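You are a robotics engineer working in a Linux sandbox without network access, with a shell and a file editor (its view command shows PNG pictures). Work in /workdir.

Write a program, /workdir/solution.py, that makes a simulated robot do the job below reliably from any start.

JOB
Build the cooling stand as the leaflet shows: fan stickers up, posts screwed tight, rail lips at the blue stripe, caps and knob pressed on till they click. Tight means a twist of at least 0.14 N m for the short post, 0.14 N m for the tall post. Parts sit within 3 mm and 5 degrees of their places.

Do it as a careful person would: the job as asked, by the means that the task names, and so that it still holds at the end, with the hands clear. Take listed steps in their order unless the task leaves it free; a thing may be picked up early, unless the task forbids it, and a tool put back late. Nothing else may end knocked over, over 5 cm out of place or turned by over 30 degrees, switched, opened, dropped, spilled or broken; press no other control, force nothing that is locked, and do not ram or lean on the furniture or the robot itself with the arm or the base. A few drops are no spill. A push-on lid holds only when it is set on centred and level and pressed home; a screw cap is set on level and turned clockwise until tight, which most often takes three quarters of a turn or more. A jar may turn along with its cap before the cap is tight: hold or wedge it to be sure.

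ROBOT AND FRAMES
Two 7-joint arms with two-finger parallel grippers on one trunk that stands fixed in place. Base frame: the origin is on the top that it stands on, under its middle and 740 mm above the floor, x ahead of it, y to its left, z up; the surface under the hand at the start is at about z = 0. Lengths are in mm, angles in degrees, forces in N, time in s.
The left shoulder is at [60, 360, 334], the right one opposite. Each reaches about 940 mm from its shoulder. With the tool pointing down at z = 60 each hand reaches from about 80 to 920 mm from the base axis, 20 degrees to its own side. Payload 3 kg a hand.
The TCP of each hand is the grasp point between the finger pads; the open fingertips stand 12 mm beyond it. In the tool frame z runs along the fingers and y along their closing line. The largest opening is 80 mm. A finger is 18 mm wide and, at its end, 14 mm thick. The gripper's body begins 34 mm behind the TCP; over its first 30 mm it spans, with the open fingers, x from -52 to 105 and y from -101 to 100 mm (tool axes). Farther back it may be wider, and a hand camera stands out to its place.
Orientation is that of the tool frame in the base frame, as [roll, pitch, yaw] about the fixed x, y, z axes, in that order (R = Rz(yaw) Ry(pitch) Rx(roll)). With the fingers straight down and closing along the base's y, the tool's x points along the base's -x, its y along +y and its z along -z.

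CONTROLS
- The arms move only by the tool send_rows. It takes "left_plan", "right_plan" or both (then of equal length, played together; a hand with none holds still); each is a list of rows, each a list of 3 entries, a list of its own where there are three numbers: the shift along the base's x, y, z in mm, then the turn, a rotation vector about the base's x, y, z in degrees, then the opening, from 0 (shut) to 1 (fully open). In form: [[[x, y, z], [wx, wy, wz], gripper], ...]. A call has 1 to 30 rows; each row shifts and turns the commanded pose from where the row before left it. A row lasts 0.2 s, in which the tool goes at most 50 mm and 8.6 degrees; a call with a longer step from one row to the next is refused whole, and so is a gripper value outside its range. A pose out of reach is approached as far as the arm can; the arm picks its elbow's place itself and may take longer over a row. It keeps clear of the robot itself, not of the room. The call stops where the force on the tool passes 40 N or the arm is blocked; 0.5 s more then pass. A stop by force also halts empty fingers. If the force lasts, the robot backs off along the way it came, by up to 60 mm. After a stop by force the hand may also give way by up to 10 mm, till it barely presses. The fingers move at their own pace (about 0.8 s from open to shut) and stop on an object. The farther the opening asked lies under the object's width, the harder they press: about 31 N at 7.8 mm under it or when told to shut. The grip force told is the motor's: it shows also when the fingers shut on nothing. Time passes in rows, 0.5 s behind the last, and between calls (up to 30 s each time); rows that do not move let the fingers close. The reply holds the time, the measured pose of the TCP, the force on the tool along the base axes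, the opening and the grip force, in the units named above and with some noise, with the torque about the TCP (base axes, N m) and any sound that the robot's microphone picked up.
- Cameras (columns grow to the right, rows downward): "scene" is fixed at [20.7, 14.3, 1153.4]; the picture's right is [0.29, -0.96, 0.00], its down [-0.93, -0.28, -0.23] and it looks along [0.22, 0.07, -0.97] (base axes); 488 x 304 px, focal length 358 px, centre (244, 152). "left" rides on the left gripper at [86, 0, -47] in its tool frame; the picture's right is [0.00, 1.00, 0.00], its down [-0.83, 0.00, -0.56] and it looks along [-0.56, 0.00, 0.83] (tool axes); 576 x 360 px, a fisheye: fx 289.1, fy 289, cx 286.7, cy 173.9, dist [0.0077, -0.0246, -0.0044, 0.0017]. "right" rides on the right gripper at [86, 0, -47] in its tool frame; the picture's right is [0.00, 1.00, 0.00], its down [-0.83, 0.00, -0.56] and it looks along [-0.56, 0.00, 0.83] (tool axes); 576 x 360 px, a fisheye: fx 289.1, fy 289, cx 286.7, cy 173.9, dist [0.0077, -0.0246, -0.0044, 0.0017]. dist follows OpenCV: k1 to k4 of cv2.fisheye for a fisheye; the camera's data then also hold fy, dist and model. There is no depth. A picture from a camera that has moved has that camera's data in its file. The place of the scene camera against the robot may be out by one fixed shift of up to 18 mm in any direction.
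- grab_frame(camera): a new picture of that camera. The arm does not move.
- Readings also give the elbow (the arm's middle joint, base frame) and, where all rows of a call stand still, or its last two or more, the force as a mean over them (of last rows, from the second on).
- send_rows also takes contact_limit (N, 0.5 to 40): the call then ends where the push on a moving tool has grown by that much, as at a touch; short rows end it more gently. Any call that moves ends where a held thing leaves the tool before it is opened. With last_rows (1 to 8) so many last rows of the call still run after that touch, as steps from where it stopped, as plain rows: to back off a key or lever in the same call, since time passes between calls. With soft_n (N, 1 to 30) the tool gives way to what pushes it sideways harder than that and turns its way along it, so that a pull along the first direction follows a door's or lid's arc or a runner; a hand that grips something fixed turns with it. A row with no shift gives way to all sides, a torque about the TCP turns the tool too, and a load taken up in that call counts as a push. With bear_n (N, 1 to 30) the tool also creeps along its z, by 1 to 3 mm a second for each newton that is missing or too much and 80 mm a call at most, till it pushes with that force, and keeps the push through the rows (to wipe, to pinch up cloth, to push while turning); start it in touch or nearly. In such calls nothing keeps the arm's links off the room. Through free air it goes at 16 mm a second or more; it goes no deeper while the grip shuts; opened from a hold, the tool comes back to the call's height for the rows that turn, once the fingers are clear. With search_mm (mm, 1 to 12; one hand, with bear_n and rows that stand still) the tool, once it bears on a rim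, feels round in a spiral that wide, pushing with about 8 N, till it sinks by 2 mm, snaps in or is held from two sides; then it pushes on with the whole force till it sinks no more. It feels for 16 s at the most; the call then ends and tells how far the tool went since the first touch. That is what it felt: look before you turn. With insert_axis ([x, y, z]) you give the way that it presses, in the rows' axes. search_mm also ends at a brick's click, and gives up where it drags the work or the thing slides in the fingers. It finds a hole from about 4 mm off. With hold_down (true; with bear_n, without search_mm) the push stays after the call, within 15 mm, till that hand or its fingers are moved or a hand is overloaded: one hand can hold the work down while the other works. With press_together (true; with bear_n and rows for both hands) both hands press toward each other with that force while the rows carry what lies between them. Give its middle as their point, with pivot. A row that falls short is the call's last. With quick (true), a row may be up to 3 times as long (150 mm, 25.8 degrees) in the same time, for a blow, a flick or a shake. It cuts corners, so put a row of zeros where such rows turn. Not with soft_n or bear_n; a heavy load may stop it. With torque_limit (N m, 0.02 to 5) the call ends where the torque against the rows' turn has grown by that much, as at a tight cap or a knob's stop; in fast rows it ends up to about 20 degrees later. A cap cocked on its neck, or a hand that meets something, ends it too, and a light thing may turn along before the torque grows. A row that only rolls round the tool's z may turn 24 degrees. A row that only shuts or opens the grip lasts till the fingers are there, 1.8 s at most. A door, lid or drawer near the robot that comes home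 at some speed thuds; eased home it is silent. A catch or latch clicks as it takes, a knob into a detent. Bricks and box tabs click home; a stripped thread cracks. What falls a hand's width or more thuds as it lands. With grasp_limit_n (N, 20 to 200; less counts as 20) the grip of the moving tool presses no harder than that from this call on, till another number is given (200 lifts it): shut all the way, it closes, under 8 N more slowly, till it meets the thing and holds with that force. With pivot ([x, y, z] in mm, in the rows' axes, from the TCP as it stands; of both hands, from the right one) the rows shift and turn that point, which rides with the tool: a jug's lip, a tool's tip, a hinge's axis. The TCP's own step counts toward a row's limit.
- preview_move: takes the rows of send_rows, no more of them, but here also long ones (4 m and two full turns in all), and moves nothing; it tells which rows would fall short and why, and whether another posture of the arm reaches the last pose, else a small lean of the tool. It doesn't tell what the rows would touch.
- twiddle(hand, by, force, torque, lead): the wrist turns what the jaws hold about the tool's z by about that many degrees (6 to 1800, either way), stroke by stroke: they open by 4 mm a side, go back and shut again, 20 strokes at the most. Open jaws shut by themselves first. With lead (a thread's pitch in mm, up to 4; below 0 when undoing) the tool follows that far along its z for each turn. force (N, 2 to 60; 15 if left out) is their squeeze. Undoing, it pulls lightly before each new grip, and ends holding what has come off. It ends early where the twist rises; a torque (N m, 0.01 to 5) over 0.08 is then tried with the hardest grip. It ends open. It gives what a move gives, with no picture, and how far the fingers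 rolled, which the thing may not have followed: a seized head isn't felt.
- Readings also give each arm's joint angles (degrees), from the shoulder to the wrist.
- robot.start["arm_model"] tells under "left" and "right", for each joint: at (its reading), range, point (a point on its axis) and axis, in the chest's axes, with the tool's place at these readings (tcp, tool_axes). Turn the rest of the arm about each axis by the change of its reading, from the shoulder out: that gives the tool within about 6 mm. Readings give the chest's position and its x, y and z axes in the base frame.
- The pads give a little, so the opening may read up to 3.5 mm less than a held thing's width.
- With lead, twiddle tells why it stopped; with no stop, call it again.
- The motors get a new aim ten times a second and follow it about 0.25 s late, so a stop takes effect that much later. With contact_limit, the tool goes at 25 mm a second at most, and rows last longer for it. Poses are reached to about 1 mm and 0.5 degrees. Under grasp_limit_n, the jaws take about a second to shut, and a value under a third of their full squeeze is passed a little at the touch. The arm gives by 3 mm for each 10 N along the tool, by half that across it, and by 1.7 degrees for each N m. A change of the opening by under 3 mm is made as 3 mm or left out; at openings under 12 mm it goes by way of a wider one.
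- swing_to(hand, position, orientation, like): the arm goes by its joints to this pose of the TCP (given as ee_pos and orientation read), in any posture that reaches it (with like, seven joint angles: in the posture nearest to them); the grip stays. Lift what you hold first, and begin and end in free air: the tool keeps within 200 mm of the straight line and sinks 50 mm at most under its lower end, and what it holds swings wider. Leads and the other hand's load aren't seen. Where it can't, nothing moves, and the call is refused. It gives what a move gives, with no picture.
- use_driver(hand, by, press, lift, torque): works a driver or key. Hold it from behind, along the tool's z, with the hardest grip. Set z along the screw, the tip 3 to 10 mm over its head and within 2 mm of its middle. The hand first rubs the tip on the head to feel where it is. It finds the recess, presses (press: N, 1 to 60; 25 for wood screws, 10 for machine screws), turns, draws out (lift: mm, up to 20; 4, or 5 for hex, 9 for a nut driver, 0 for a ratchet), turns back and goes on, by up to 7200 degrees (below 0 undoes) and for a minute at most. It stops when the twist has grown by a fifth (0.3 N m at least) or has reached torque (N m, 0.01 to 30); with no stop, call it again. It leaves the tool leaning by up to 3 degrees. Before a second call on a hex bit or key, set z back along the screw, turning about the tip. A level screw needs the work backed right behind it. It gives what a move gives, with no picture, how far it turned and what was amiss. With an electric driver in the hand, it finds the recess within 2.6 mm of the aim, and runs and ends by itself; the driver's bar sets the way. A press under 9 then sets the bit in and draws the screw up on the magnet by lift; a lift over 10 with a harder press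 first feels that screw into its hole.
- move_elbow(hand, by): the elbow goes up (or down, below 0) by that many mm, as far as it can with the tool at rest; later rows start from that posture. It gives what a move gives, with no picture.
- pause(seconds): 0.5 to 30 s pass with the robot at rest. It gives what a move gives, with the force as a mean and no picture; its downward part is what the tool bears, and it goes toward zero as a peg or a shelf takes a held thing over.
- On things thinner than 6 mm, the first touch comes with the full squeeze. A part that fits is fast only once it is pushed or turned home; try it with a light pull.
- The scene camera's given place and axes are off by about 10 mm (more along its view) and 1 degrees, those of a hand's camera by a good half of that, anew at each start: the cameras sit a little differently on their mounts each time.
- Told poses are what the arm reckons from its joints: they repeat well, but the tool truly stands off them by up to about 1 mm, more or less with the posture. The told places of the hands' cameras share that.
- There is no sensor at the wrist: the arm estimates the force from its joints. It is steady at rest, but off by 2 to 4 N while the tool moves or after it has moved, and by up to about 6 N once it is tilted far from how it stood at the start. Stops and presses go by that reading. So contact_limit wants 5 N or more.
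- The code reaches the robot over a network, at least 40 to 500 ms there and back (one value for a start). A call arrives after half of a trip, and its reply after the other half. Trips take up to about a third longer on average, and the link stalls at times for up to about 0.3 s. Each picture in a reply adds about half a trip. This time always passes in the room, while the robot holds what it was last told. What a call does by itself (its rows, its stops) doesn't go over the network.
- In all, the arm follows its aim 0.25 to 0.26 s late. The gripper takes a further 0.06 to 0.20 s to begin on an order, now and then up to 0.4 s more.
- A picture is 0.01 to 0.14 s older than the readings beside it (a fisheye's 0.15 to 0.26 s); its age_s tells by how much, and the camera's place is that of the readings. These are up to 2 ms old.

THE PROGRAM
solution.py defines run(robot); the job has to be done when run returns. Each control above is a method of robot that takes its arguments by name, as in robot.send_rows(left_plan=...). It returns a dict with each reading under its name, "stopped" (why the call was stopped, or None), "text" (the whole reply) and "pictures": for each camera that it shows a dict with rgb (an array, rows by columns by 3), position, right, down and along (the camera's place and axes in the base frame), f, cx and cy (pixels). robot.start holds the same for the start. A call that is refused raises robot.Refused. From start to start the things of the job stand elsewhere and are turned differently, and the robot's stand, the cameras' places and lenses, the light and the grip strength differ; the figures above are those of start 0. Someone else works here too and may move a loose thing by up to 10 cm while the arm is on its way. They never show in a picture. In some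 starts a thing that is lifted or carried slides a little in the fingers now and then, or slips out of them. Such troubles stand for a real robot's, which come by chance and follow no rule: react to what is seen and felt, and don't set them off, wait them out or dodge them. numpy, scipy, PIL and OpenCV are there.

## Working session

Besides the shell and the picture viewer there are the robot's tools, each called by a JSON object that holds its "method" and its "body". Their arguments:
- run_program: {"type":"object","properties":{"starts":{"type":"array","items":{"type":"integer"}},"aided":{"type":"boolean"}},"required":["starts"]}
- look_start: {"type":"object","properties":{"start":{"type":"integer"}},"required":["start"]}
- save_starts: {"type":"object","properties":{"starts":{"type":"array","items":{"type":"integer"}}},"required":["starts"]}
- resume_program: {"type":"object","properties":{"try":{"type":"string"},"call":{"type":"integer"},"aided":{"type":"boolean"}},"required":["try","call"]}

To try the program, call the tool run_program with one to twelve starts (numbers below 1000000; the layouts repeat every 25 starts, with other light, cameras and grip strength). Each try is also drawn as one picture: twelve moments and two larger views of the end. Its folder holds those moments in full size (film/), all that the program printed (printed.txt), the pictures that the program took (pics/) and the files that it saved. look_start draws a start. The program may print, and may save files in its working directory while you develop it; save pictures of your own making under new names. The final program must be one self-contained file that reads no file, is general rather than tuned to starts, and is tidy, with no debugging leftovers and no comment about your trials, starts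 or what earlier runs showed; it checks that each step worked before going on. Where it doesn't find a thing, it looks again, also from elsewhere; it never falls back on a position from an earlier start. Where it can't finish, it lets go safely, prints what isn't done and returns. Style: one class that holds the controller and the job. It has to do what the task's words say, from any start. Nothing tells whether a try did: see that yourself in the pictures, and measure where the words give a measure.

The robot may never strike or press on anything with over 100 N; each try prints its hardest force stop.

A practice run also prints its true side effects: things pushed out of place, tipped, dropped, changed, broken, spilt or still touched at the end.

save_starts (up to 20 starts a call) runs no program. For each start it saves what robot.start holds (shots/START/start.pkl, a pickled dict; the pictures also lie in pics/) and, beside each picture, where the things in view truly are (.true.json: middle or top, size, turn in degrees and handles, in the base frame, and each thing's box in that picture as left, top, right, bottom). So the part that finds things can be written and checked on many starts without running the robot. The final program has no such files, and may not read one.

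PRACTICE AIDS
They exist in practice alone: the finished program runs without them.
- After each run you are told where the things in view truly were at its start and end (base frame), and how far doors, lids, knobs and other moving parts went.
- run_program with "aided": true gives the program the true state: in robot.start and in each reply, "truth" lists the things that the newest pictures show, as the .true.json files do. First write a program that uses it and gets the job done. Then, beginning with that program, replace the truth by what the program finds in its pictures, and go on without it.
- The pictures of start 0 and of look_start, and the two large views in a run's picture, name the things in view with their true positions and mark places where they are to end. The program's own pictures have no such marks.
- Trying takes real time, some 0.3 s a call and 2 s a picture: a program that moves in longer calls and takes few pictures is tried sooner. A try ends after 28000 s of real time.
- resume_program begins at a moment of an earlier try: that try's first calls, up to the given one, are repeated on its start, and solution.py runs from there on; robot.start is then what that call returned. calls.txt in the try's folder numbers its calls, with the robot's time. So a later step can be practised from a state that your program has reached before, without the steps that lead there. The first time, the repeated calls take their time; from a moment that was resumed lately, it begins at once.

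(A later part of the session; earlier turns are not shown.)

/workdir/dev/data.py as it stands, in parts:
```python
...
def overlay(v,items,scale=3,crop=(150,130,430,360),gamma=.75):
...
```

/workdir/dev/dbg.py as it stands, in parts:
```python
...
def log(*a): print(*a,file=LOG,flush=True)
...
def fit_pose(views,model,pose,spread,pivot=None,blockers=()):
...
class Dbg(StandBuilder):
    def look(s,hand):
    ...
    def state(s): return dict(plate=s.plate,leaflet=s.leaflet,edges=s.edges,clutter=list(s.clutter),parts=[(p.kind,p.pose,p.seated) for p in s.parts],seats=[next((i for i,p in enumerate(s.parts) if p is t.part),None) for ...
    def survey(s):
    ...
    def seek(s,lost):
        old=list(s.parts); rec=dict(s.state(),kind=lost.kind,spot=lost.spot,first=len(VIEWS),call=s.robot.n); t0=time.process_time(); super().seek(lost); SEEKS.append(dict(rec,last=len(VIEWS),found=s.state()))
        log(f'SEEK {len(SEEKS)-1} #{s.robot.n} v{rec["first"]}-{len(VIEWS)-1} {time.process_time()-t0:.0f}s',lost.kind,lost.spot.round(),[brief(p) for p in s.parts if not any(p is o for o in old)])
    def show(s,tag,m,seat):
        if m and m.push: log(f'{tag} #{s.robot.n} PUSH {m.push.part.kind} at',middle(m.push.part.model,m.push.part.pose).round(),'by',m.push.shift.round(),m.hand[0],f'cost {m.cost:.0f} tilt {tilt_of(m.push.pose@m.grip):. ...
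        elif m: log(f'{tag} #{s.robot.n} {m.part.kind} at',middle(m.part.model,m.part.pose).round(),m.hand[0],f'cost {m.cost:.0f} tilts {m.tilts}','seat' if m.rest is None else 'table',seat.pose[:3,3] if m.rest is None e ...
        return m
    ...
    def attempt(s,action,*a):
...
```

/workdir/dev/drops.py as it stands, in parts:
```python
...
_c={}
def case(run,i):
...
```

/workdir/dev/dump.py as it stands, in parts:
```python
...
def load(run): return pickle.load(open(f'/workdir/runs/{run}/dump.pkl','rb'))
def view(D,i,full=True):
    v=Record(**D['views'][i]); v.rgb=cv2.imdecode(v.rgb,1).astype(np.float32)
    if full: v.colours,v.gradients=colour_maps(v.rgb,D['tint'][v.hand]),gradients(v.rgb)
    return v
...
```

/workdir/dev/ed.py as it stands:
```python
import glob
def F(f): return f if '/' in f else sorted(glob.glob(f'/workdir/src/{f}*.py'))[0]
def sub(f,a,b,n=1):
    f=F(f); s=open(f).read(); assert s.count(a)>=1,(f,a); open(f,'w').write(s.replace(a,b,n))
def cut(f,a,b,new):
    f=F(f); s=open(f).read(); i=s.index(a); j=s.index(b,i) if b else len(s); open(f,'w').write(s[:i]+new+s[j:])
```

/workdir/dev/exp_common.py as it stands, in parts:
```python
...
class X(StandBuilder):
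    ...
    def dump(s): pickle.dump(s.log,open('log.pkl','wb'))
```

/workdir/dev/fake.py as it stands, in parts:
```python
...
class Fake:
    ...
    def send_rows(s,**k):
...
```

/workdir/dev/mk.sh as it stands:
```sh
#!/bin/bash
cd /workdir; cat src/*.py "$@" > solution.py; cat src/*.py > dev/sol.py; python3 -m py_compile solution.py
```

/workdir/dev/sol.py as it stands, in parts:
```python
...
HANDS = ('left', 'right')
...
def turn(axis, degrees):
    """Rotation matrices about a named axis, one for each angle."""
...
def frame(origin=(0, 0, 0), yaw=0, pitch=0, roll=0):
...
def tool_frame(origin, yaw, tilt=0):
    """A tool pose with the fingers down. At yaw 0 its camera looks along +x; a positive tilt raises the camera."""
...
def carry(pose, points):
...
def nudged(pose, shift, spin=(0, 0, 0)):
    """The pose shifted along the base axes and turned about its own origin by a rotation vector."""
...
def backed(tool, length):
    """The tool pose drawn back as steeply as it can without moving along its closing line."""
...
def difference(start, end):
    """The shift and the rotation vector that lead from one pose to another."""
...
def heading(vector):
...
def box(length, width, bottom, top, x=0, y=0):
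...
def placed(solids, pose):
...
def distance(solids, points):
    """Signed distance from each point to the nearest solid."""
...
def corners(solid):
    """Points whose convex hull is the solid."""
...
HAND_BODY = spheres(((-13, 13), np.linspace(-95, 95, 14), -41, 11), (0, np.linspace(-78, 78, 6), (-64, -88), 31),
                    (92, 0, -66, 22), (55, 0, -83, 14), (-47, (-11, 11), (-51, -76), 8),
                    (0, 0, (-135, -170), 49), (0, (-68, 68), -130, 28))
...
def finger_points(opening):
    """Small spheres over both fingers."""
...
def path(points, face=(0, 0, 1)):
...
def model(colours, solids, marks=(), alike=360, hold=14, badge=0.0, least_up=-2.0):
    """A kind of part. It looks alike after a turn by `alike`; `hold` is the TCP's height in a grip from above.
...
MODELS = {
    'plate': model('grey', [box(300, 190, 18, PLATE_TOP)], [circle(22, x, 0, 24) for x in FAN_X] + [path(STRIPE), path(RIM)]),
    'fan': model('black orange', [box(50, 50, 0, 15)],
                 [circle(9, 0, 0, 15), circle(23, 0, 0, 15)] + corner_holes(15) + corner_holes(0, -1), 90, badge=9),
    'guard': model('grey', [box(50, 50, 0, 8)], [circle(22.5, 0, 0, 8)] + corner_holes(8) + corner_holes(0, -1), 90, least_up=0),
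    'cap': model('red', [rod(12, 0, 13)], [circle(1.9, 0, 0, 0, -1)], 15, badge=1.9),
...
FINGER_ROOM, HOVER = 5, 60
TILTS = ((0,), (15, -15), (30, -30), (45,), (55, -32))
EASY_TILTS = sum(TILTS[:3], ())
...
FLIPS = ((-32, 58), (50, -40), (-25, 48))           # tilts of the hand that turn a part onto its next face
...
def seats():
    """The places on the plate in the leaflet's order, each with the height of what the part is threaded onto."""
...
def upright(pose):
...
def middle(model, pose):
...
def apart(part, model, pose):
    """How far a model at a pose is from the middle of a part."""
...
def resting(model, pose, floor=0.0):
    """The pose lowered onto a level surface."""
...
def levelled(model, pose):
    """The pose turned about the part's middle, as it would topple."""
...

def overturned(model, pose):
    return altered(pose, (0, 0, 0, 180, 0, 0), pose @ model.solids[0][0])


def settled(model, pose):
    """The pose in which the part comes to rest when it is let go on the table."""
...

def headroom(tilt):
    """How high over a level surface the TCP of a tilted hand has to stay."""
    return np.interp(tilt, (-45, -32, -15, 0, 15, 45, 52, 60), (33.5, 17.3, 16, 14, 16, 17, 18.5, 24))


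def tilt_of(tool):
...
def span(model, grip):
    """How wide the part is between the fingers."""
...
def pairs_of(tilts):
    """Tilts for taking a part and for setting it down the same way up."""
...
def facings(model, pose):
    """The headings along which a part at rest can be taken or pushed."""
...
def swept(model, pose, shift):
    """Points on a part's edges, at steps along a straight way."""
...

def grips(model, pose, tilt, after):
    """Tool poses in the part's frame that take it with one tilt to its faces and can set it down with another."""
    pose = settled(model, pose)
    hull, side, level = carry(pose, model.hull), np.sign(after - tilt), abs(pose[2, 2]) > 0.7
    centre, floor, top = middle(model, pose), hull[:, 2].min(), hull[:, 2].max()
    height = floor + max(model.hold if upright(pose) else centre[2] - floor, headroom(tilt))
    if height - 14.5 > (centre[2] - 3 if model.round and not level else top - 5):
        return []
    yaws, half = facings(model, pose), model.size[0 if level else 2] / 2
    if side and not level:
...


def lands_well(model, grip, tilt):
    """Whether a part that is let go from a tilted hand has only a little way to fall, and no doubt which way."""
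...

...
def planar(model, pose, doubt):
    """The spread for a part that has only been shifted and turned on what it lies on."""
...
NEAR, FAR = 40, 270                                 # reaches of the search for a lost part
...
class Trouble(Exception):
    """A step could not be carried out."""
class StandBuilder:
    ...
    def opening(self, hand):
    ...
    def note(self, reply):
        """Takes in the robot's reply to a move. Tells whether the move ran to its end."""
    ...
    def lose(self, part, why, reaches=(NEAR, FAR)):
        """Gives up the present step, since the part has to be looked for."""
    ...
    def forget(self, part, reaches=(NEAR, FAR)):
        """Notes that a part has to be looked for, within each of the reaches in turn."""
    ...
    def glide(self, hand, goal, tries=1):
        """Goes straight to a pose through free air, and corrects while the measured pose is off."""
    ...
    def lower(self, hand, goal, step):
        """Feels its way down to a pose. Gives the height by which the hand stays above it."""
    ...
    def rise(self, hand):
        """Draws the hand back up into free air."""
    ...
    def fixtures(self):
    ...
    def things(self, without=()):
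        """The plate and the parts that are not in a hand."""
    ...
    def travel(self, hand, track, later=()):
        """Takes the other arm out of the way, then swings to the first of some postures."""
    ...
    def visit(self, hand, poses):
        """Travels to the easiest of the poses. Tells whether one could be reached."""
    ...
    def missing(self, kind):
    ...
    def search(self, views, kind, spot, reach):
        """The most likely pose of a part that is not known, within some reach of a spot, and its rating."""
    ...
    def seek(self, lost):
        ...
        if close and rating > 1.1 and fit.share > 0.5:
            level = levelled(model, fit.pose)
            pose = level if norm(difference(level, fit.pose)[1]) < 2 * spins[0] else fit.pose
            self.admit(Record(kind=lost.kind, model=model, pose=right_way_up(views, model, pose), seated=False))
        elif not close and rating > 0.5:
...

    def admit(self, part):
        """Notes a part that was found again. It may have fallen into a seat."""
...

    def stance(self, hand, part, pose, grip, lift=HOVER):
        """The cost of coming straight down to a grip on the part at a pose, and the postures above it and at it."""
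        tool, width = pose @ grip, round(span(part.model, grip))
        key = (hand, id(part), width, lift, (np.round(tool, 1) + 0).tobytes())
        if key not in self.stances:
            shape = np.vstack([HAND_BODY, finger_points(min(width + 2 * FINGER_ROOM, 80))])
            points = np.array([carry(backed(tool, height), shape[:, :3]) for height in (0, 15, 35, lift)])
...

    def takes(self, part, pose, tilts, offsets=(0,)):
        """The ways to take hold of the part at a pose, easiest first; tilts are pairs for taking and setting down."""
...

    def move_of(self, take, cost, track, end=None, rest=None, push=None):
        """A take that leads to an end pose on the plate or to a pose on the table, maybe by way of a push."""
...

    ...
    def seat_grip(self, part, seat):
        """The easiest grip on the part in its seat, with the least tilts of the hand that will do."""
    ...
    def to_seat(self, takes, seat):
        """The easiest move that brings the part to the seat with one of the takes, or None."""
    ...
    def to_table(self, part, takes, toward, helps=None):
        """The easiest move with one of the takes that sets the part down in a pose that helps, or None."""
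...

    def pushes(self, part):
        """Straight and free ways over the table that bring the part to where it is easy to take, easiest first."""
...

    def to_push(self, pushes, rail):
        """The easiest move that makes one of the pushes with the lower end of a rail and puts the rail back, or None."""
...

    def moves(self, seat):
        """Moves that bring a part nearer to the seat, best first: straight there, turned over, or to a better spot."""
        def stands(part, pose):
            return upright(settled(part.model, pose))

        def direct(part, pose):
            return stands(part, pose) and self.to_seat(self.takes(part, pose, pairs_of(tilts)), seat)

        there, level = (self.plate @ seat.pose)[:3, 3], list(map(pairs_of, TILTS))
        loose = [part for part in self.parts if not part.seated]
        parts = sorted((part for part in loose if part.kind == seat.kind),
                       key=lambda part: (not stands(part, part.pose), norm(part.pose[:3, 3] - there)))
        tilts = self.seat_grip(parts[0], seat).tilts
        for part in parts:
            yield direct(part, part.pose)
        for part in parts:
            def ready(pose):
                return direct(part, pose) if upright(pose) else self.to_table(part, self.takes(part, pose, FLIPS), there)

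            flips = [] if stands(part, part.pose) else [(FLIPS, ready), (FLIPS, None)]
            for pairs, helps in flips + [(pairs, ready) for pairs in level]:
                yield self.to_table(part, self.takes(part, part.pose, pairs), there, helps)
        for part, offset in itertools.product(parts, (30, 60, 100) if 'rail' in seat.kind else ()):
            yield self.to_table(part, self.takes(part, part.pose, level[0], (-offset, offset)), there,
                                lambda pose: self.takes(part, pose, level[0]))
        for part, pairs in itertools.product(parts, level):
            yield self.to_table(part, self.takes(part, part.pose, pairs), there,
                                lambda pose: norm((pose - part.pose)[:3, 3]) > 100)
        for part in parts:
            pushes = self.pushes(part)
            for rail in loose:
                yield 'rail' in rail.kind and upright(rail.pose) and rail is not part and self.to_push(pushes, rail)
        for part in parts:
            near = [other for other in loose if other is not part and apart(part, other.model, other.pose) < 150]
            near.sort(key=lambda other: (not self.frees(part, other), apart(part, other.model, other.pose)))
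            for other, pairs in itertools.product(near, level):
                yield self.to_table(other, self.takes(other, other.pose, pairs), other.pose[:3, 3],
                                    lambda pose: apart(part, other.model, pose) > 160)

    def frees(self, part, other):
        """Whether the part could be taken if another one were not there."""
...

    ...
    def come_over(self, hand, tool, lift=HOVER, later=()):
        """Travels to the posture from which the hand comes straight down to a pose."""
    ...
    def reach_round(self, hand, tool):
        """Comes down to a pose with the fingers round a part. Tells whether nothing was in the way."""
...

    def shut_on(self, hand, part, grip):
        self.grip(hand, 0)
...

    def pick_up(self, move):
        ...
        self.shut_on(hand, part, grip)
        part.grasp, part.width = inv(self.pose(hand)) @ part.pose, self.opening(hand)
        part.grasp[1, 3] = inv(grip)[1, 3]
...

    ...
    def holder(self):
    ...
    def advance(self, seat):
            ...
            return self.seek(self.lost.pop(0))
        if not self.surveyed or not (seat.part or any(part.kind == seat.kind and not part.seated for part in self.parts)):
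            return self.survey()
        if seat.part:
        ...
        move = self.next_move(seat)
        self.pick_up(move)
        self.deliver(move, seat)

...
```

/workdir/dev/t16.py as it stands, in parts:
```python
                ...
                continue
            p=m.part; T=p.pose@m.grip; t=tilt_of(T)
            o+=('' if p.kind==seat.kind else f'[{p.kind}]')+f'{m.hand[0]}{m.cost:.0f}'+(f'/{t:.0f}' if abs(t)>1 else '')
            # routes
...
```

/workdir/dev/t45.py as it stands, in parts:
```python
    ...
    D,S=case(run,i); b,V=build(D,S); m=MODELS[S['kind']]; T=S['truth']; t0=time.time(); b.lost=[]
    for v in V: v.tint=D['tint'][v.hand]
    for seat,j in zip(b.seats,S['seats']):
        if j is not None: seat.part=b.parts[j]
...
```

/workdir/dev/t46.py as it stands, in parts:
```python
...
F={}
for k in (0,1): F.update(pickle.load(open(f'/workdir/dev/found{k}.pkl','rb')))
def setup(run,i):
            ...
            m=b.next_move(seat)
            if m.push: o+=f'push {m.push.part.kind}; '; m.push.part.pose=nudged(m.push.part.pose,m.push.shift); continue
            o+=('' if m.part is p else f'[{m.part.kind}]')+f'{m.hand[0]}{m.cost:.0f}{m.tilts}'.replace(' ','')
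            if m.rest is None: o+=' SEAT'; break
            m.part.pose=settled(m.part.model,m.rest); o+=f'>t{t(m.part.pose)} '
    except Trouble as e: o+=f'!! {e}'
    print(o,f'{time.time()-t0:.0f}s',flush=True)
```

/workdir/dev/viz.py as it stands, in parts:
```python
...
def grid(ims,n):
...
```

```bash
cd /workdir && cat > /tmp/e.py <<'E'
import sys; sys.path.insert(0,'/workdir/dev')
from ed import *
f='b_parts'
cut(f,'def grips(model','def lands_well','''def grips(model, pose, tilt, after, twist=0, offset=0, rise=0):
    """Tool poses in the part's frame that take it with one tilt to its faces and can set it down with another.

    In a tight spot the grip may be twisted, higher than usual, or offset by a share of the way to the part's end.
    """
    pose = settled(model, pose)
    hull, side, level = carry(pose, model.hull), np.sign(after - tilt), abs(pose[2, 2]) > 0.7
    centre, floor, top = middle(model, pose), hull[:, 2].min(), hull[:, 2].max()
    height = floor + rise + max(model.hold if upright(pose) else centre[2] - floor, headroom(tilt))
    if height - 14.5 > (centre[2] - 3 if model.round and not level else top - 5):
        return []
    yaws, half = facings(model, pose) + twist, model.size[0 if level else 2] / 2
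    if side and not level:
        yaws = [yaws[1 + side]]
    along = -side * np.clip(headroom(after) + 1 - half, 0, half - 1)
    if not side and tilt in TILTS[-1]:
        along = np.sign(tilt) * min(0.72 * min(half, model.size[0] / 2) + 1, 19)
    found = []
    for yaw in yaws:
        ahead = turn('z', yaw)[:, 0]
        tool = tool_frame(np.r_[centre[:2], height] + (along + offset * np.ptp(hull @ ahead) / 2) * ahead, yaw, tilt)
        across = carry(inv(tool), hull)[:, 1]
        if np.ptp(across) < 76 and (distance(placed(model.solids, pose), carry(tool, HAND_BODY[:, :3]))
                                    > HAND_BODY[:, 3] + 2).all():
            found.append(inv(pose) @ tool @ frame((0, (across.min() + across.max()) / 2, 0)))
    return [grip for grip in found if not side or lands_well(model, grip, after)]


def odd_grips(model, pose):
    """Sets of (twist, offset, rise) for a part that the usual grips do not reach, the mildest first."""
    twists = [0, 15, 30, 45][:1 if model.size[0] > 100 or (model.round and upright(pose)) else 2 if model.size.max() > 20 else 4]
    odd = {(side * twist, way * offset, rise) for twist in twists for offset in (0, 0.22, 0.45, 0.7) for rise in (0, 1.4)
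           for side in (-1, 1) for way in (-1, 1)}
    oddness = {change: round(abs(change[0]) / 30 + abs(change[1]) / 0.23 + change[2] / 2) for change in sorted(odd)}
    return [[change for change in oddness if oddness[change] == step] for step in range(7)]


def fingertips(yaw, tilt):
    """The shut hand, ready to push along x."""
    tool, points = tool_frame((0, 0, headroom(tilt)), yaw, tilt), finger_points(0)
    return nudged(tool, (-carry(tool, points[points[:, 3] == 1, :3])[:, 0].max(), 0, 0))


''')
f='f_plan'
sub(f,"def stance(self, hand, part, pose, grip, lift=HOVER):","def stance(self, hand, part, pose, grip, lift=HOVER, shut=False):")
sub(f,"        tool, width = pose @ grip, round(span(part.model, grip))\n","        tool, width = pose @ grip, 0 if shut else min(round(span(part.model, grip)) + 2 * FINGER_ROOM, 80)\n")
sub(f,"finger_points(min(width + 2 * FINGER_ROOM, 80))","finger_points(width)")
cut(f,"    def takes(self","    def move_of",'''    def takes(self, part, pose, tilts, changes=((),)):
        """The ways to take hold of the part at a pose, easiest first; tilts are pairs for taking and setting down."""
        options = []
        for pair, change in itertools.product(tilts, changes):
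            for grip, hand in itertools.product(grips(part.model, pose, *pair, *change), HANDS):
                cost, track = self.stance(hand, part, pose, grip)
                if cost < np.inf:
                    options.append(Record(part=part, hand=hand, grip=grip, tilts=pair, cost=cost, start=track[0]))
        return sorted(options, key=lambda option: option.cost)

''')
cut(f,"    def pushes(self","    def to_push",'''    def push_of(self, part, yaw, length, height=0.0, lead=6, cost=0.0):
        """A push along a heading that begins a little way behind the part."""
        way = frame((*middle(part.model, part.pose)[:2], height), yaw)
        back = carry(inv(way) @ part.pose, part.model.hull[:8] if height else part.model.hull)[:, 0].min()
        return Record(part=part, behind=way @ frame((back - lead, 0, 0)), lead=lead * way[:3, 0], cost=cost + lead / 20,
                      shift=(length + lead) * way[:3, 0])

    def is_free(self, part, shift):
        """Whether the part can slide over the table by a shift."""
        return distance(self.things([part]) + self.fixtures(), swept(part.model, part.pose, shift)[1:]).min() > 5

    def pushes(self, part):
        """Straight and free ways over the table that bring the part to where it is easy to take, easiest first."""
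        pushes = []
        for yaw, length in itertools.product(facings(part.model, part.pose), (60, 100, 140, 200)):
            shift = length * turn('z', yaw)[:, 0]
            takes = self.takes(part, nudged(part.pose, shift), pairs_of(EASY_TILTS)) if self.is_free(part, shift) else []
            if takes:
                cost = min(take.cost + abs(take.tilts[0]) / 10 for take in takes) + length / 50
                pushes += [self.push_of(part, yaw, length, 0, lead, cost) for lead in (6, 26)]
        return sorted(pushes, key=lambda push: push.cost)

    def to_right(self, rail, pose):
        """The move that tips a rail which lies on the table at a pose over toward its underside, or None."""
        part, top = Record(**{**vars(rail), 'pose': pose}), carry(pose, rail.model.hull[:8])[:, 2].max()
        push = self.push_of(part, heading(-pose[:, 2]), 36, top - 6)
        push.part = rail
        return top < 32 and self.is_free(rail, push.shift, pose) and self.to_shove([push], pose)

    def to_shove(self, pushes, pose):
        """The easiest move that makes one of the pushes with the shut fingertips, or None."""
        best = Record(cost=30)
        for push, tilt, yaw, hand in itertools.product(pushes, EASY_TILTS + TILTS[3], range(0, 360, 90), HANDS):
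            extra, grip = push.cost + abs(tilt) / 10, inv(pose) @ push.behind @ fingertips(yaw, tilt)
            if extra + 2 < best.cost:
                stances = [self.stance(hand, push.part, nudged(pose, share * push.shift), grip, shut=True) for share in (0, 0.5, 1)]
                move = Record(part=push.part, hand=hand, grip=grip, push=push, track=(), cost=extra + max(cost for cost, _ in stances))
                best = min(best, move, key=lambda option: option.cost)
        return best if best.cost < 30 else None

''')
cut(f,"    def push_of(self","    def pushes(self",'''    def is_free(self, part, pose, shift):
        """Whether the part can slide over the table by a shift."""
        return distance(self.things([part]) + self.fixtures(), swept(part.model, pose, shift)[1:]).min() > 5

''')
sub(f,"self.is_free(part, shift)","self.is_free(part, part.pose, shift)")
sub(f,"self.push_of(part, yaw, length, 0, lead, cost)","push_of(part, part.pose, yaw, length, 0, lead, cost)")
cut(f,"        part, top = Record(**{**vars(rail)","    def to_shove",'''        top = carry(pose, corners(rail.model.solids[0]))[:, 2].max()
        push = push_of(rail, pose, heading(-pose[:, 2]), 36, top - 6, 6, 0)
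        return top < 32 and self.is_free(rail, pose, push.shift) and self.to_shove([push], pose)

''')
sub('b_parts',"def lands_well",'''def push_of(part, pose, yaw, length, height, lead, cost):
    """A push along a heading, at some height, that begins a little way behind the part."""
    way = frame((*middle(part.model, pose)[:2], height), yaw)
    back = carry(inv(way) @ pose, corners(part.model.solids[0]) if height else part.model.hull)[:, 0].min()
    return Record(part=part, behind=way @ frame((back - lead, 0, 0)), lead=lead * way[:3, 0], cost=cost + lead / 20,
                  shift=(length + lead) * way[:3, 0])


def lands_well''')
cut(f,"    def moves(self, seat):","    def frees",'''    def moves(self, seat):
        """Moves that bring a part nearer to the seat, best first: straight there, turned over, or to a better spot."""
        def direct(part, pose):
            return stands(part.model, pose) and self.to_seat(self.takes(part, pose, pairs_of(tilts)), seat)

        def turned_over(part, pose, helps=None):
            if 'rail' in part.kind:
                return self.to_right(part, pose)
            return self.to_table(part, self.takes(part, pose, FLIPS), there, helps)

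        def ready(part):
            return lambda pose: direct(part, pose) if upright(pose) else turned_over(part, pose)

        there, level = (self.plate @ seat.pose)[:3, 3], list(map(pairs_of, TILTS))
        loose = [part for part in self.parts if not part.seated]
        parts = sorted((part for part in loose if part.kind == seat.kind),
                       key=lambda part: (not stands(part.model, part.pose), norm(part.pose[:3, 3] - there)))
        parts = [part for part in parts if self.lies_on_plate(part)] or parts
        tilts = self.seat_grip(parts[0], seat).tilts
        for part in parts:
            yield direct(part, part.pose)
        for part in parts:
            for helps in () if stands(part.model, part.pose) else (ready(part), None):
                yield turned_over(part, part.pose, helps)
            for pairs in level:
                yield self.to_table(part, self.takes(part, part.pose, pairs), there, ready(part))
        for part, pairs in itertools.product(parts, level):
            yield self.to_table(part, self.takes(part, part.pose, pairs), there,
                                lambda pose: norm((pose - part.pose)[:3, 3]) > 100)
        for part in parts:
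            for changes, pairs in itertools.product(odd_grips(part.model, part.pose), level[:3]):
                yield self.to_table(part, self.takes(part, part.pose, pairs, changes), there,
                                    lambda pose: self.takes(part, pose, level[0]))
        for part in parts:
            pushes = self.pushes(part)
            yield self.to_shove(pushes, part.pose)
            for rail in loose:
                yield 'rail' in rail.kind and upright(rail.pose) and rail is not part and self.to_rake(pushes, rail)
        for part in parts:
            near = [other for other in loose if other is not part and apart(part, other.model, other.pose) < 150]
            near.sort(key=lambda other: (not self.frees(part, other), apart(part, other.model, other.pose)))
            for other, pairs in itertools.product(near, level):
                yield self.to_table(other, self.takes(other, other.pose, pairs), other.pose[:3, 3],
                                    lambda pose: apart(part, other.model, pose) > 160)

    def lies_on_plate(self, part):
        return distance(placed([box(300, 190, 20, 200)], self.plate), carry(part.pose, part.model.body)).min() < 0

''')
sub(f,"def to_push(","def to_rake(")
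sub('b_parts',"def headroom(","def stands(model, pose):\n    return upright(levelled(model, pose))\n\n\ndef headroom(")
f='g_h'
cut(f,"    def shut_on(self","        part.grasp, part.width",'''    def shut_on(self, hand, part, grip, slack=0.0):
        """Shuts the fingers on a part. With slack, it may turn between them till it is narrower by that much."""
        self.grip(hand, 0)
        if not -3 - slack < self.opening(hand) + 1 - span(part.model, grip) < 3:
            self.lose(part, 'is not between the fingers')

    def close_in(self, move, opening):
        """Comes over a loose part, looks where it lies, and comes down to it with the fingers at some opening."""
        hand, part, grip = move.hand, move.part, move.grip
        self.grip(hand, opening or 80)
        self.come_over(hand, part.pose @ grip, later=move.track)
        fit = fit_pose([self.look(hand)], part.model, part.pose, planar(part.model, part.pose, 3),
                       blockers=self.things([part]))
        if fit.score < 0.25 and fit.share < 0.6:
            self.lose(part, 'is no longer where it was', [FAR])
        part.pose = fit.pose
        if not opening:
            self.grip(hand, 0)
        if not self.reach_round(hand, part.pose @ grip):
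            self.shunned.append((hand, part.pose @ grip))
            self.lose(part, 'could not be reached round')

    def shove(self, move):
        """Pushes a part with the shut fingertips."""
        hand, part = move.hand, move.part
        self.close_in(move, 0)
        tool = self.pose(hand)
        self.lower(hand, nudged(tool, move.push.shift), 4)
        part.pose = nudged(part.pose, (self.pose(hand) - tool)[:3, 3] - move.push.lead)
        self.forget(part)
        self.glide(hand, nudged(self.pose(hand), -move.push.shift / 12))
        self.rise(hand)

    def pick_up(self, move):
        hand, part, grip = move.hand, move.part, move.grip
        width = span(part.model, grip)
        self.close_in(move, width + 2 * FINGER_ROOM)
        self.shut_on(hand, part, grip, width - part.model.size[part.model.size < width + 1].max())
''')
f='h_job'
cut(f,"        if not self.surveyed or not (seat.part","            return self.survey()","        if not self.surveyed or (self.missing(seat.kind) and not seat.part):\n")
sub(f,"        self.pick_up(move)\n","        if move.push and move.push.part is move.part:\n            return self.shove(move)\n        self.pick_up(move)\n")
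E
python3 /tmp/e.py && bash dev/mk.sh dev/dbg.py && cd dev && python3 - <<'E'
s=open('t46.py').read()
s=s.replace("""            if m.push: o+=f'push {m.push.part.kind}; '; m.push.part.pose=nudged(m.push.part.pose,m.push.shift); continue""","""            if m.push:
                q=m.push.part; tip=m.push.behind[2,3]>0; o+=f"{'tip' if tip else 'shove' if q is m.part else 'rake'} {m.hand[0]}{m.cost:.0f} {norm(m.push.shift):.0f}; "
                q.pose=nudged(q.pose,m.push.shift)
                if tip: q.pose=resting(q.model,frame(q.pose[:3,3],heading(q.pose[:,0])))
                continue""")
open('t46.py','w').write(s)
E
export OMP_NUM_THREADS=1 OPENBLAS_NUM_THREADS=1; (timeout 560 python3 t46.py 17:2 17:3 17:4 22:3 1:5 14:3 17:9 1:4 > /tmp/r0.txt 2>&1 & timeout 560 python3 t46.py 9:5 13:6 22:7 4:5 8:5 17:8 14:4 > /tmp/r1.txt 2>&1; wait); cat /tmp/r0.txt /tmp/r1.txt
```

```text
17:2 cap t90 z30: l8(0,0)>t90 l2(0,0)>t90 l15(-25,48)>t0 l8(0,0) SEAT 6s
17:3 cap t90 z30: l7(0,0)>t90 l3(0,0)>t90 l15(-25,48)>t0 l8(0,0) SEAT 4s
17:4 cap t90 z29: !! the cap cannot be taken 5s
22:3 guard t0 z4: !! the guard cannot be taken 6s
1:5 knob t90 z10: l15(0,0)>t90 l3(0,0)>t90 l5(-25,48)>t0 l13(0,0) SEAT 2s
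14:3 lipped rail t97 z36: l8(0,0)>t90 tip l1 42; l5(0,0) SEAT 0s
17:9 lipped rail t73 z41: l7(0,0)>t90 tip l0 42; l5(0,0) SEAT 0s
1:4 lipped rail t80 z44: r6(0,0)>t90 l13(0,0)>t90 tip l1 42; l6(0,0) SEAT 1s
9:5 lipped rail t137 z38: [cap]l1(0,0)>t0 [knob]l8(0,0)>t0 [short post]l1(0,0)>t0 [cap]l2(0,0)>t0 !! the lipped rail cannot be taken 7s
13:6 plain rail t14 z36: r8(15,15)>t0 l2(0,0) SEAT 1s
22:7 plain rail t0 z7: !! the plain rail cannot be taken 1s
4:5 plain rail t90 z46: r2(0,0)>t90 tip l1 42; r6(15,15)>t0 r2(0,0) SEAT 1s
8:5 plain rail t90 z41: r20(0,0)>t90 tip r1 42; r8(0,0) SEAT 1s
17:8 tall post t90 z12: l13(-30,-30)>t90 l9(-32,58)>t0 l10(0,0) SEAT 4s
14:4 plain rail t29 z36: l21(0,0)>t0 l17(0,0) SEAT 1s
```

```bash
cd /workdir/dev && cat > t47.py <<'E'
from t46 import *
ims=[]
for a in sys.argv[1:]:
    run,i='019_start'+a.split(':')[0],int(a.split(':')[1]); b,p,seat=setup(run,i); D,S=case(run,i)
    c=middle(p.model,p.pose); print(a,c,'plate',carry(inv(b.plate),c),'axes in plate',(inv(b.plate)@p.pose)[:3,:3].T.round(2).tolist(),'leaflet',carry(inv(b.leaflet),c),'bases',[round(norm(c[:2]-x)) for x in ((0,0),(60,360),(60,-360))])
    v=view(D,S['first'],False); ims.append(overlay(v,[(p.model,p.pose,())],.9,text=a))
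cv2.imwrite('/workdir/m.png',grid(ims,2))
E
python3 t47.py 17:4 22:3 9:5 22:7
```

```text
17:4 [279.85 -15.95  29.32] plate [ 36.26 -24.62  29.32] axes in plate [[-0.05, 0.22, 0.97], [0.23, -0.95, 0.22], [0.97, 0.23, -0.0]] leaflet [   4.07 -202.36   29.32] bases [280, 436, 408]
22:3 [ 134.02 -456.04    4.27] plate [ 563.36 -106.46    4.27] axes in plate [[0.23, -0.97, 0.0], [0.97, 0.23, 0.0], [-0.0, 0.0, 1.0]] leaflet [ 544.49 -347.19    4.27] bases [475, 819, 121]
9:5 [341.6  -44.68  37.82] plate [ 59.41 -89.28  37.82] axes in plate [[0.55, 0.82, 0.13], [0.66, -0.33, -0.67], [-0.51, 0.46, -0.73]] leaflet [ 168.68 -130.4    37.82] bases [345, 493, 423]
22:7 [422.12  78.77   6.75] plate [  3.29 128.79   6.75] axes in plate [[-1.0, 0.02, -0.0], [-0.02, -1.0, 0.0], [-0.0, 0.0, 1.0]] leaflet [ -0.05 -77.93   6.75] bases [429, 458, 569]
```

View /workdir/m.png

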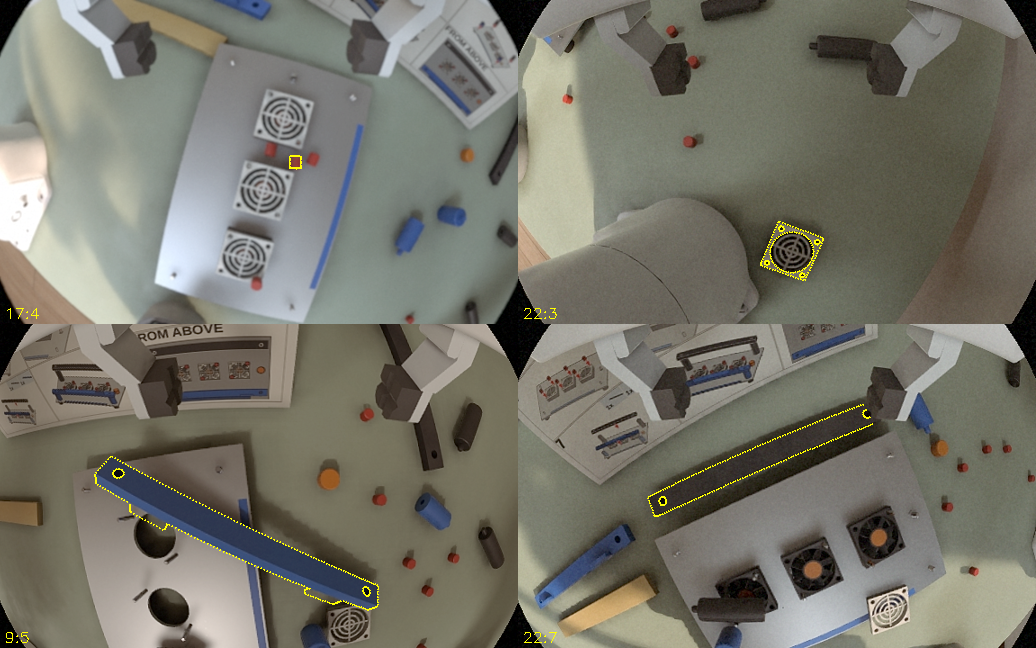

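```bash
cd /workdir && cat > /tmp/e.py <<'E'
import sys; sys.path.insert(0,'/workdir/dev')
from ed import *
f='b_parts'
sub(f,"twist=0, offset=0, rise=0):","twist=0, offset=0, rise=0, lean=0):")
sub(f,"the grip may be twisted, higher than usual, or offset by a share of the way to the part's end.","the grip may be twisted, offset by a share of the way to the part's end, higher, or lean sideways.")
sub(f,"* ahead, yaw, tilt)\n","* ahead, yaw, tilt)\n        tool = nudged(tool, (0, 0, 0), lean * ahead)\n")
cut(f,"def odd_grips","def fingertips",'''def odd_grips(model, pose):
    """Sets of (twist, offset, rise, lean) for a part that the usual grips do not reach, the mildest first."""
    square = model.size[0] > 100 or (model.round and upright(pose))
    twists = (0,) if square else (0, 15, -15) if model.size.max() > 20 else (0, 15, -15, 30, -30, 45)
    leans = [(0, 0), (1.4, 0), (4.5, 8), (4.5, -8)] + [(0, lean) for lean in (-40, -20, 20, 40) if lean_of(model, pose) > 12]
    changes = [(twist, offset, *lean) for twist in twists for offset in np.linspace(-0.7, 0.7, 7) for lean in leans]
    oddness = np.round(np.abs(changes) @ (1 / 30, 4, 1 / 2, 1 / 20))
    return [np.array(changes)[oddness == step] for step in np.unique(oddness)]


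''')
sub(f,"def overturned(","def lean_of(model, pose):\n    return norm(difference(pose, levelled(model, pose))[1])\n\n\ndef overturned(")
cut('e_s',"            level = levelled(model, fit.pose)\n","            self.admit(","            pose = levelled(model, fit.pose) if lean_of(model, fit.pose) < 2 * spins[0] else fit.pose\n")
s=open('/workdir/dev/t16.py').read()
a=s.index("            if m.push:"); b=s.index("            p=m.part; T=")
s=s[:a]+'''            if m.push:
                q=m.push.part; r=None if q is m.part else m.part; h=m.hand; tool=(m.push.pose if r else q.pose)@m.grip
                o+=f"<push {q.kind} {m.push.shift[:2].round()} {r and r.kind} {h[0]}{m.cost:.0f}/{tilt_of(tool):.0f}>"
                if r: b.grip(h,34); b.travel(h,b.stance(h,r,r.pose,m.grip)[1],m.track); r.grasp=inv(m.grip); r.width=0; b.held[h]=r
                else: b.grip(h,80)
                try:
                    b.come_over(h,tool); b.glide(h,backed(nudged(tool,m.push.shift),60)); q.pose=nudged(q.pose,m.push.shift)
                    if r: b.come_over(h,r.pose@m.grip)
                finally: b.held[h]=None
                continue
'''+s[b:]
s=s.replace("o+=('' if p.kind==seat.kind","o+=('~' if m.rest is not None and not any(np.allclose(m.grip,g) for g in grips(p.model,p.pose,*m.tilts)) else '')+('' if p.kind==seat.kind")
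open('/workdir/dev/t16.py','w').write(s)
E
python3 /tmp/e.py && bash dev/mk.sh dev/dbg.py && cd dev && export OMP_NUM_THREADS=1 OPENBLAS_NUM_THREADS=1; (timeout 560 python3 t46.py 9:5 22:7 17:2 1:5 > /tmp/r0.txt 2>&1; timeout 500 python3 t16.py 2 3 7 8 10 11 >> /tmp/r0.txt 2>&1 & timeout 560 python3 t16.py 15 19 20 21 23 24 > /tmp/r1.txt 2>&1; wait); cat /tmp/r0.txt /tmp/r1.txt
```

```text
9:5 lipped rail t137 z38: r4(0,0)>t180 tip r2 42; r4(0,0) SEAT 1s
22:7 plain rail t0 z7: !! the plain rail cannot be taken 1s
17:2 cap t90 z30: l8(0,0)>t90 l2(0,0)>t90 l15(-25,48)>t0 l8(0,0) SEAT 6s
1:5 knob t90 z10: l15(0,0)>t90 l3(0,0)>t90 l5(-25,48)>t0 l13(0,0) SEAT 2s
2 23s f:l26 f:l24 f:l24 g:l19 g:l17 g:l11 c:r9^208 c:r7 c:r9 c:r8 c:r8 c:l11 k:r4 s:r1>l9/-32>r11/-15 s:r6/50>r2 t:l4/-32>r6^230 t:r8/-32>l3^154 l:l17^323 p:~r5>r3^186
3 109s f:r8 f:r8 f:l16 g:r3 g:r4 g:l9 c:l13 c:l9 c:l18/45>l7 c:l6/-30>l7 c:l9/-30>l7 c:<push cap [103. 178.] lipped rail r23/15>l7 k:l4 s:l5/50>r9 s:l1>r8/-32>l2 t:r5/-32>r7 t:r15>l4/-32>l1 l:l4^158 p:r2
7 112s f:l20 f:l27 f:l2/55>l19 g:r4 g:l11 g:l8 c:r7 c:r12 c:r14 c:l10 c:r4/-15>l10 c:<push cap [-43. 160.] lipped rail l12/12>l9 k:l4 s:r6/-32>r6 s:l1>l5/50>l2 t:l6/-32>r5 t:l4>l5/-32>l1 l:l12^252 p:r2
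8 32s f:r7 f:r13 f:r1/-30>r10 g:r6 g:r11 g:l13 c:l7 c:l7 c:l8 c:l7 c:l8 c:r9/55>l7 k:l7/15 s:l3 s:l9>r12/-32>r7/15 t:r10>r5/-32>l1 t:r5/-32>r33^205 l:~l4/15>r5 p:r7
10 24s f:r7 f:l16 f:r4/-30>r7 g:r4 g:r4 g:l9 c:l12 c:l12 c:l8 c:l9 c:l9 c:l4/-30>l7 k:r9 s:l14 s:l2 t:l7>l11/-32>r9^163 t:r9/-32>l2 l:l5 p:~r3/30^213>l8^160
11 86s f:r10 f:l16/-15^163>l7 f:r2/-30>l14 g:l3 g:l5 g:l8 c:l9 c:r13 c:r19 c:r22 c:r15 c:<push cap [  83. -144.] lipped rail l15/0>r22 k:l8 s:l4 s:r5/-32>l11 t:r9>r5/-32>r12^171 t:r7/-32>r8 l:l2^158 p:r4
15 21s f:r17 f:l7 f:r4/-30>r9 g:l5 g:l7 g:r6 c:l7 c:l7 c:l8 c:r16 c:r18 c:l7/-15>l6 k:l5 s:l1>r6/-32>l3 s:r7/-32>l1 t:r8/-32>l8^154 t:r8/-32>l2 l:l4 p:~r9>l4
19 112s f:r8 f:l19 f:l24 g:r4 g:r5 g:l9 c:l15 c:r8 c:l11 c:l11 c:l12 c:<push cap [ 103. -103.] lipped rail l11/3>l3/-30>l7 k:r5 s:r6/15 s:l5/-32>l1 t:r11/-32^188>r11^164 t:l3/-32>l2 l:l4^158 p:r3
20 99s f:r9 f:r9 f:r3/55>r7 g:r6 g:r5 g:r8 c:l7 c:l7 c:l7 c:l8 c:r15/-15>l6 c:<push cap [-38. 141.] lipped rail l12/0>l2/-15>l7 k:l4 s:l2 s:l3>l11/-32>l2 t:l4>r8/-32>l5^152 t:r9>r8/-32>r9^154 l:l5 p:r6^176
21 28s f:r10 f:r9 f:r8/45>r7 g:l5 g:r5 g:r5 c:l7 c:l8 c:l8 c:l9 c:r19 c:r5/55>l7 k:l5 s:l2>r8/-32>l1 s:r10>r5/50>l1 t:r10/-32>l5^154 t:r5/-32>r7^154 l:l5 p:r2
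23 127s f:r7 f:r2/-30>r8 f:l14/-15>r10 g:r7 g:l15^160 g:l16 c:r7 c:l10 c:r9 c:l23 c:l19^254 c:<push cap [ -27. -102.] None l15/45>r17 k:r8 s:r2 s:l4/-32>r7/-15 t:l9/-32>l1 t:l8/-32>r10 l:l7/-15>l13 p:r2^184
```

```bash
cd /workdir
python3 - <<'E'
import pickle
L=pickle.load(open('/workdir/dev/layouts2.pkl','rb'))
print({n:(L[n]['start']['left_ee_pos'][:2]) for n in (1,4,9,13,14,16,17,22)})
E
cat > dev/exp_inject.py <<'E'

class Dropper(Dbg):
    def build(s):
        L=pickle.load(open('/workdir/dev/layouts2.pkl','rb')); s.survey()
        n=min(L,key=lambda n:norm(L[n]['plate'][:2,3]-s.plate[:2,3])+100*norm(L[n]['plate'][:2,0]-s.plate[:2,0]))
        order=eval(open('/workdir/dev/modes.txt').read())[n]; log('MODE',n,order)
        rng=np.random.default_rng(int(abs(s.now['left_ee_pos'][0]*10+s.now['right_ee_pos'][1]*1000)))
        for i,how in order:
            seat=s.seats[i]; s.shunned=[]
            if how:
                for k in range(3):
                    if s.attempt(s.drop,seat,rng,how): break
                    s.attempt(s.back_off)
                    if s.holder(): s.attempt(s.put_down,s.holder())
                    if s.lost: break
            s.stop=i>12; s.reached=False; k0=s.robot.n
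            for k in range(22):
                if not seat.done and not s.reached and not s.attempt(s.advance,seat): s.attempt(s.back_off) or s.attempt(s.back_off)
            if how: log('RESULT',seat.kind,how,'done' if seat.done else 'ready' if s.reached else 'FAILED',s.robot.n-k0,'calls')
            if s.holder(): s.attempt(s.put_down,s.holder())
    def next_move(s,seat):
        m=super().next_move(seat)
        if s.stop and m.rest is None and not m.push if hasattr(m,'rest') else False:
            s.reached=True; raise Trouble('(ready)')
        return m
    stop=False
    def drop(s,seat,rng,how):
        s.stances={}
        takes=[t for p in s.parts if p.kind==seat.kind and not p.seated for t in s.takes(p,p.pose,[(0,0)])]
        if not takes: return
        t=min(takes,key=lambda t:t.cost); h,part=t.hand,t.part; t.track=(); t.rest=None; s.pick_up(t)
        for k in range(60):
            tilt=0; z=rng.uniform(95,125)+(30 if 'post' in part.kind else 0); speed=rng.uniform(0,25)
            if how=='plate': xy=carry(s.plate,(rng.uniform(-120,120),rng.uniform(-50,50),0))[:2]
            if how=='edge': xy=carry(s.plate,(rng.uniform(-150,150),rng.choice([-1,1])*rng.uniform(88,112),0))[:2]
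            if how=='seat': xy=(s.plate@seat.pose)[:2,3]+rng.normal(0,8,2); speed=rng.uniform(0,5)
            if how=='pin': xy=(s.plate@seat.pose)[:2,3]; speed=0; z=75
            if how=='table': xy=np.array([rng.uniform(230,400),rng.uniform(-400,400)]); tilt=rng.choice([75,90,100]); z=rng.uniform(110,140); speed=rng.uniform(0,10)
            if how=='table' and distance(s.things(),np.array([[*xy,5]]))[0]<70: continue
            yaw=rng.uniform(0,360); P=tool_frame((*xy,z),yaw,tilt)
            if 'rail' in part.kind and how=='table': P=nudged(tool_frame((*xy,z+20),yaw,0),(0,0,0),turn('z',yaw)[:,0]*rng.choice([-1,1])*rng.uniform(60,80))
            if s.visit(h,[P]): break
        a=rng.uniform(0,6.28); v=[speed*np.cos(a),speed*np.sin(a),0]; w=s.opening(h)
        s.held[h]=None; part.pose=s.pose(h)@part.grasp
        s.note(s.robot.send_rows(**{h+'_plan':[[(-2*np.array(v)).tolist(),[0,0,0],0]]+[[[0,0,0],[0,0,0],0]]}))
        s.jaws[h]=min((w+12)/80,1); s.note(s.robot.send_rows(**{h+'_plan':[[v,[0,0,0],0]]+[[v,[0,0,0],s.jaws[h]]]*3}))
        s.forget(part,[FAR]); log('DROP',part.kind,how,f'tilt {tilt} v{speed*5:.0f}',s.lost[-1].spot.round())
BUILDER=Dropper
E
cat > dev/modes.txt <<'E'
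{1:[(0,'table'),(1,'plate'),(2,'edge'),(3,'plate'),(12,'table')],
 13:[(0,'table'),(1,'edge'),(12,'plate'),(13,'table'),(15,'plate')],
 14:[(0,0),(17,'table'),(18,'table'),(17,'plate'),(18,'plate')],
 22:[(0,0),(1,0),(17,'plate'),(18,'edge'),(17,'table'),(15,'table')],
 17:[(0,0),(1,0),(3,0),(4,0),(6,'plate'),(7,'table'),(8,'seat'),(9,'edge')],
 9:[(0,0),(1,0),(3,0),(4,0),(6,'pin'),(7,'plate'),(8,'table'),(12,'seat')]}
E
python3 - <<'E'
import sys; sys.path.insert(0,'/workdir/dev')
from ed import *
sub('/workdir/dev/dbg.py',"lost.kind,lost.spot.round(),[brief","lost.kind,lost.spot.round(),lost.reaches,s.rated,[brief")
sub('/workdir/dev/dbg.py',"        old=list(s.parts); rec=dict(s.state(),kind=lost.kind","        s.rated=None; old=list(s.parts); rec=dict(s.state(),kind=lost.kind")
sub('/workdir/dev/dbg.py',"    def show(s,tag","    def search(s,*a):\n        r=super().search(*a); s.rated=(round(float(r[1]),1),middle(MODELS[a[1]],r[0]).round().tolist()); return r\n    def show(s,tag")
sub('/workdir/dev/dbg.py',"tilt {tilt_of(m.push.pose@m.grip):.0f} with',m.part and m.part.kind)","tilt {tilt_of(getattr(m.push,\"pose\",m.part.pose)@m.grip):.0f} height {m.push.behind[2,3]:.0f} with','fingers' if m.part is m.push.part else m.part.kind)")
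sub('/workdir/dev/dump.py',"    if full: v.colours","    v.tint=D['tint'][v.hand]\n    if full: v.colours")
E
bash dev/mk.sh dev/dbg.py dev/exp_inject.py
```

```text
{1: [570.5, 216.5], 4: [487.0, 317.4], 9: [674.4, 121.9], 13: [622.4, 143.4], 14: [574.6, 292.7], 16: [517.0, 7.8], 17: [535.8, 29.2], 22: [565.5, 286.9]}
```

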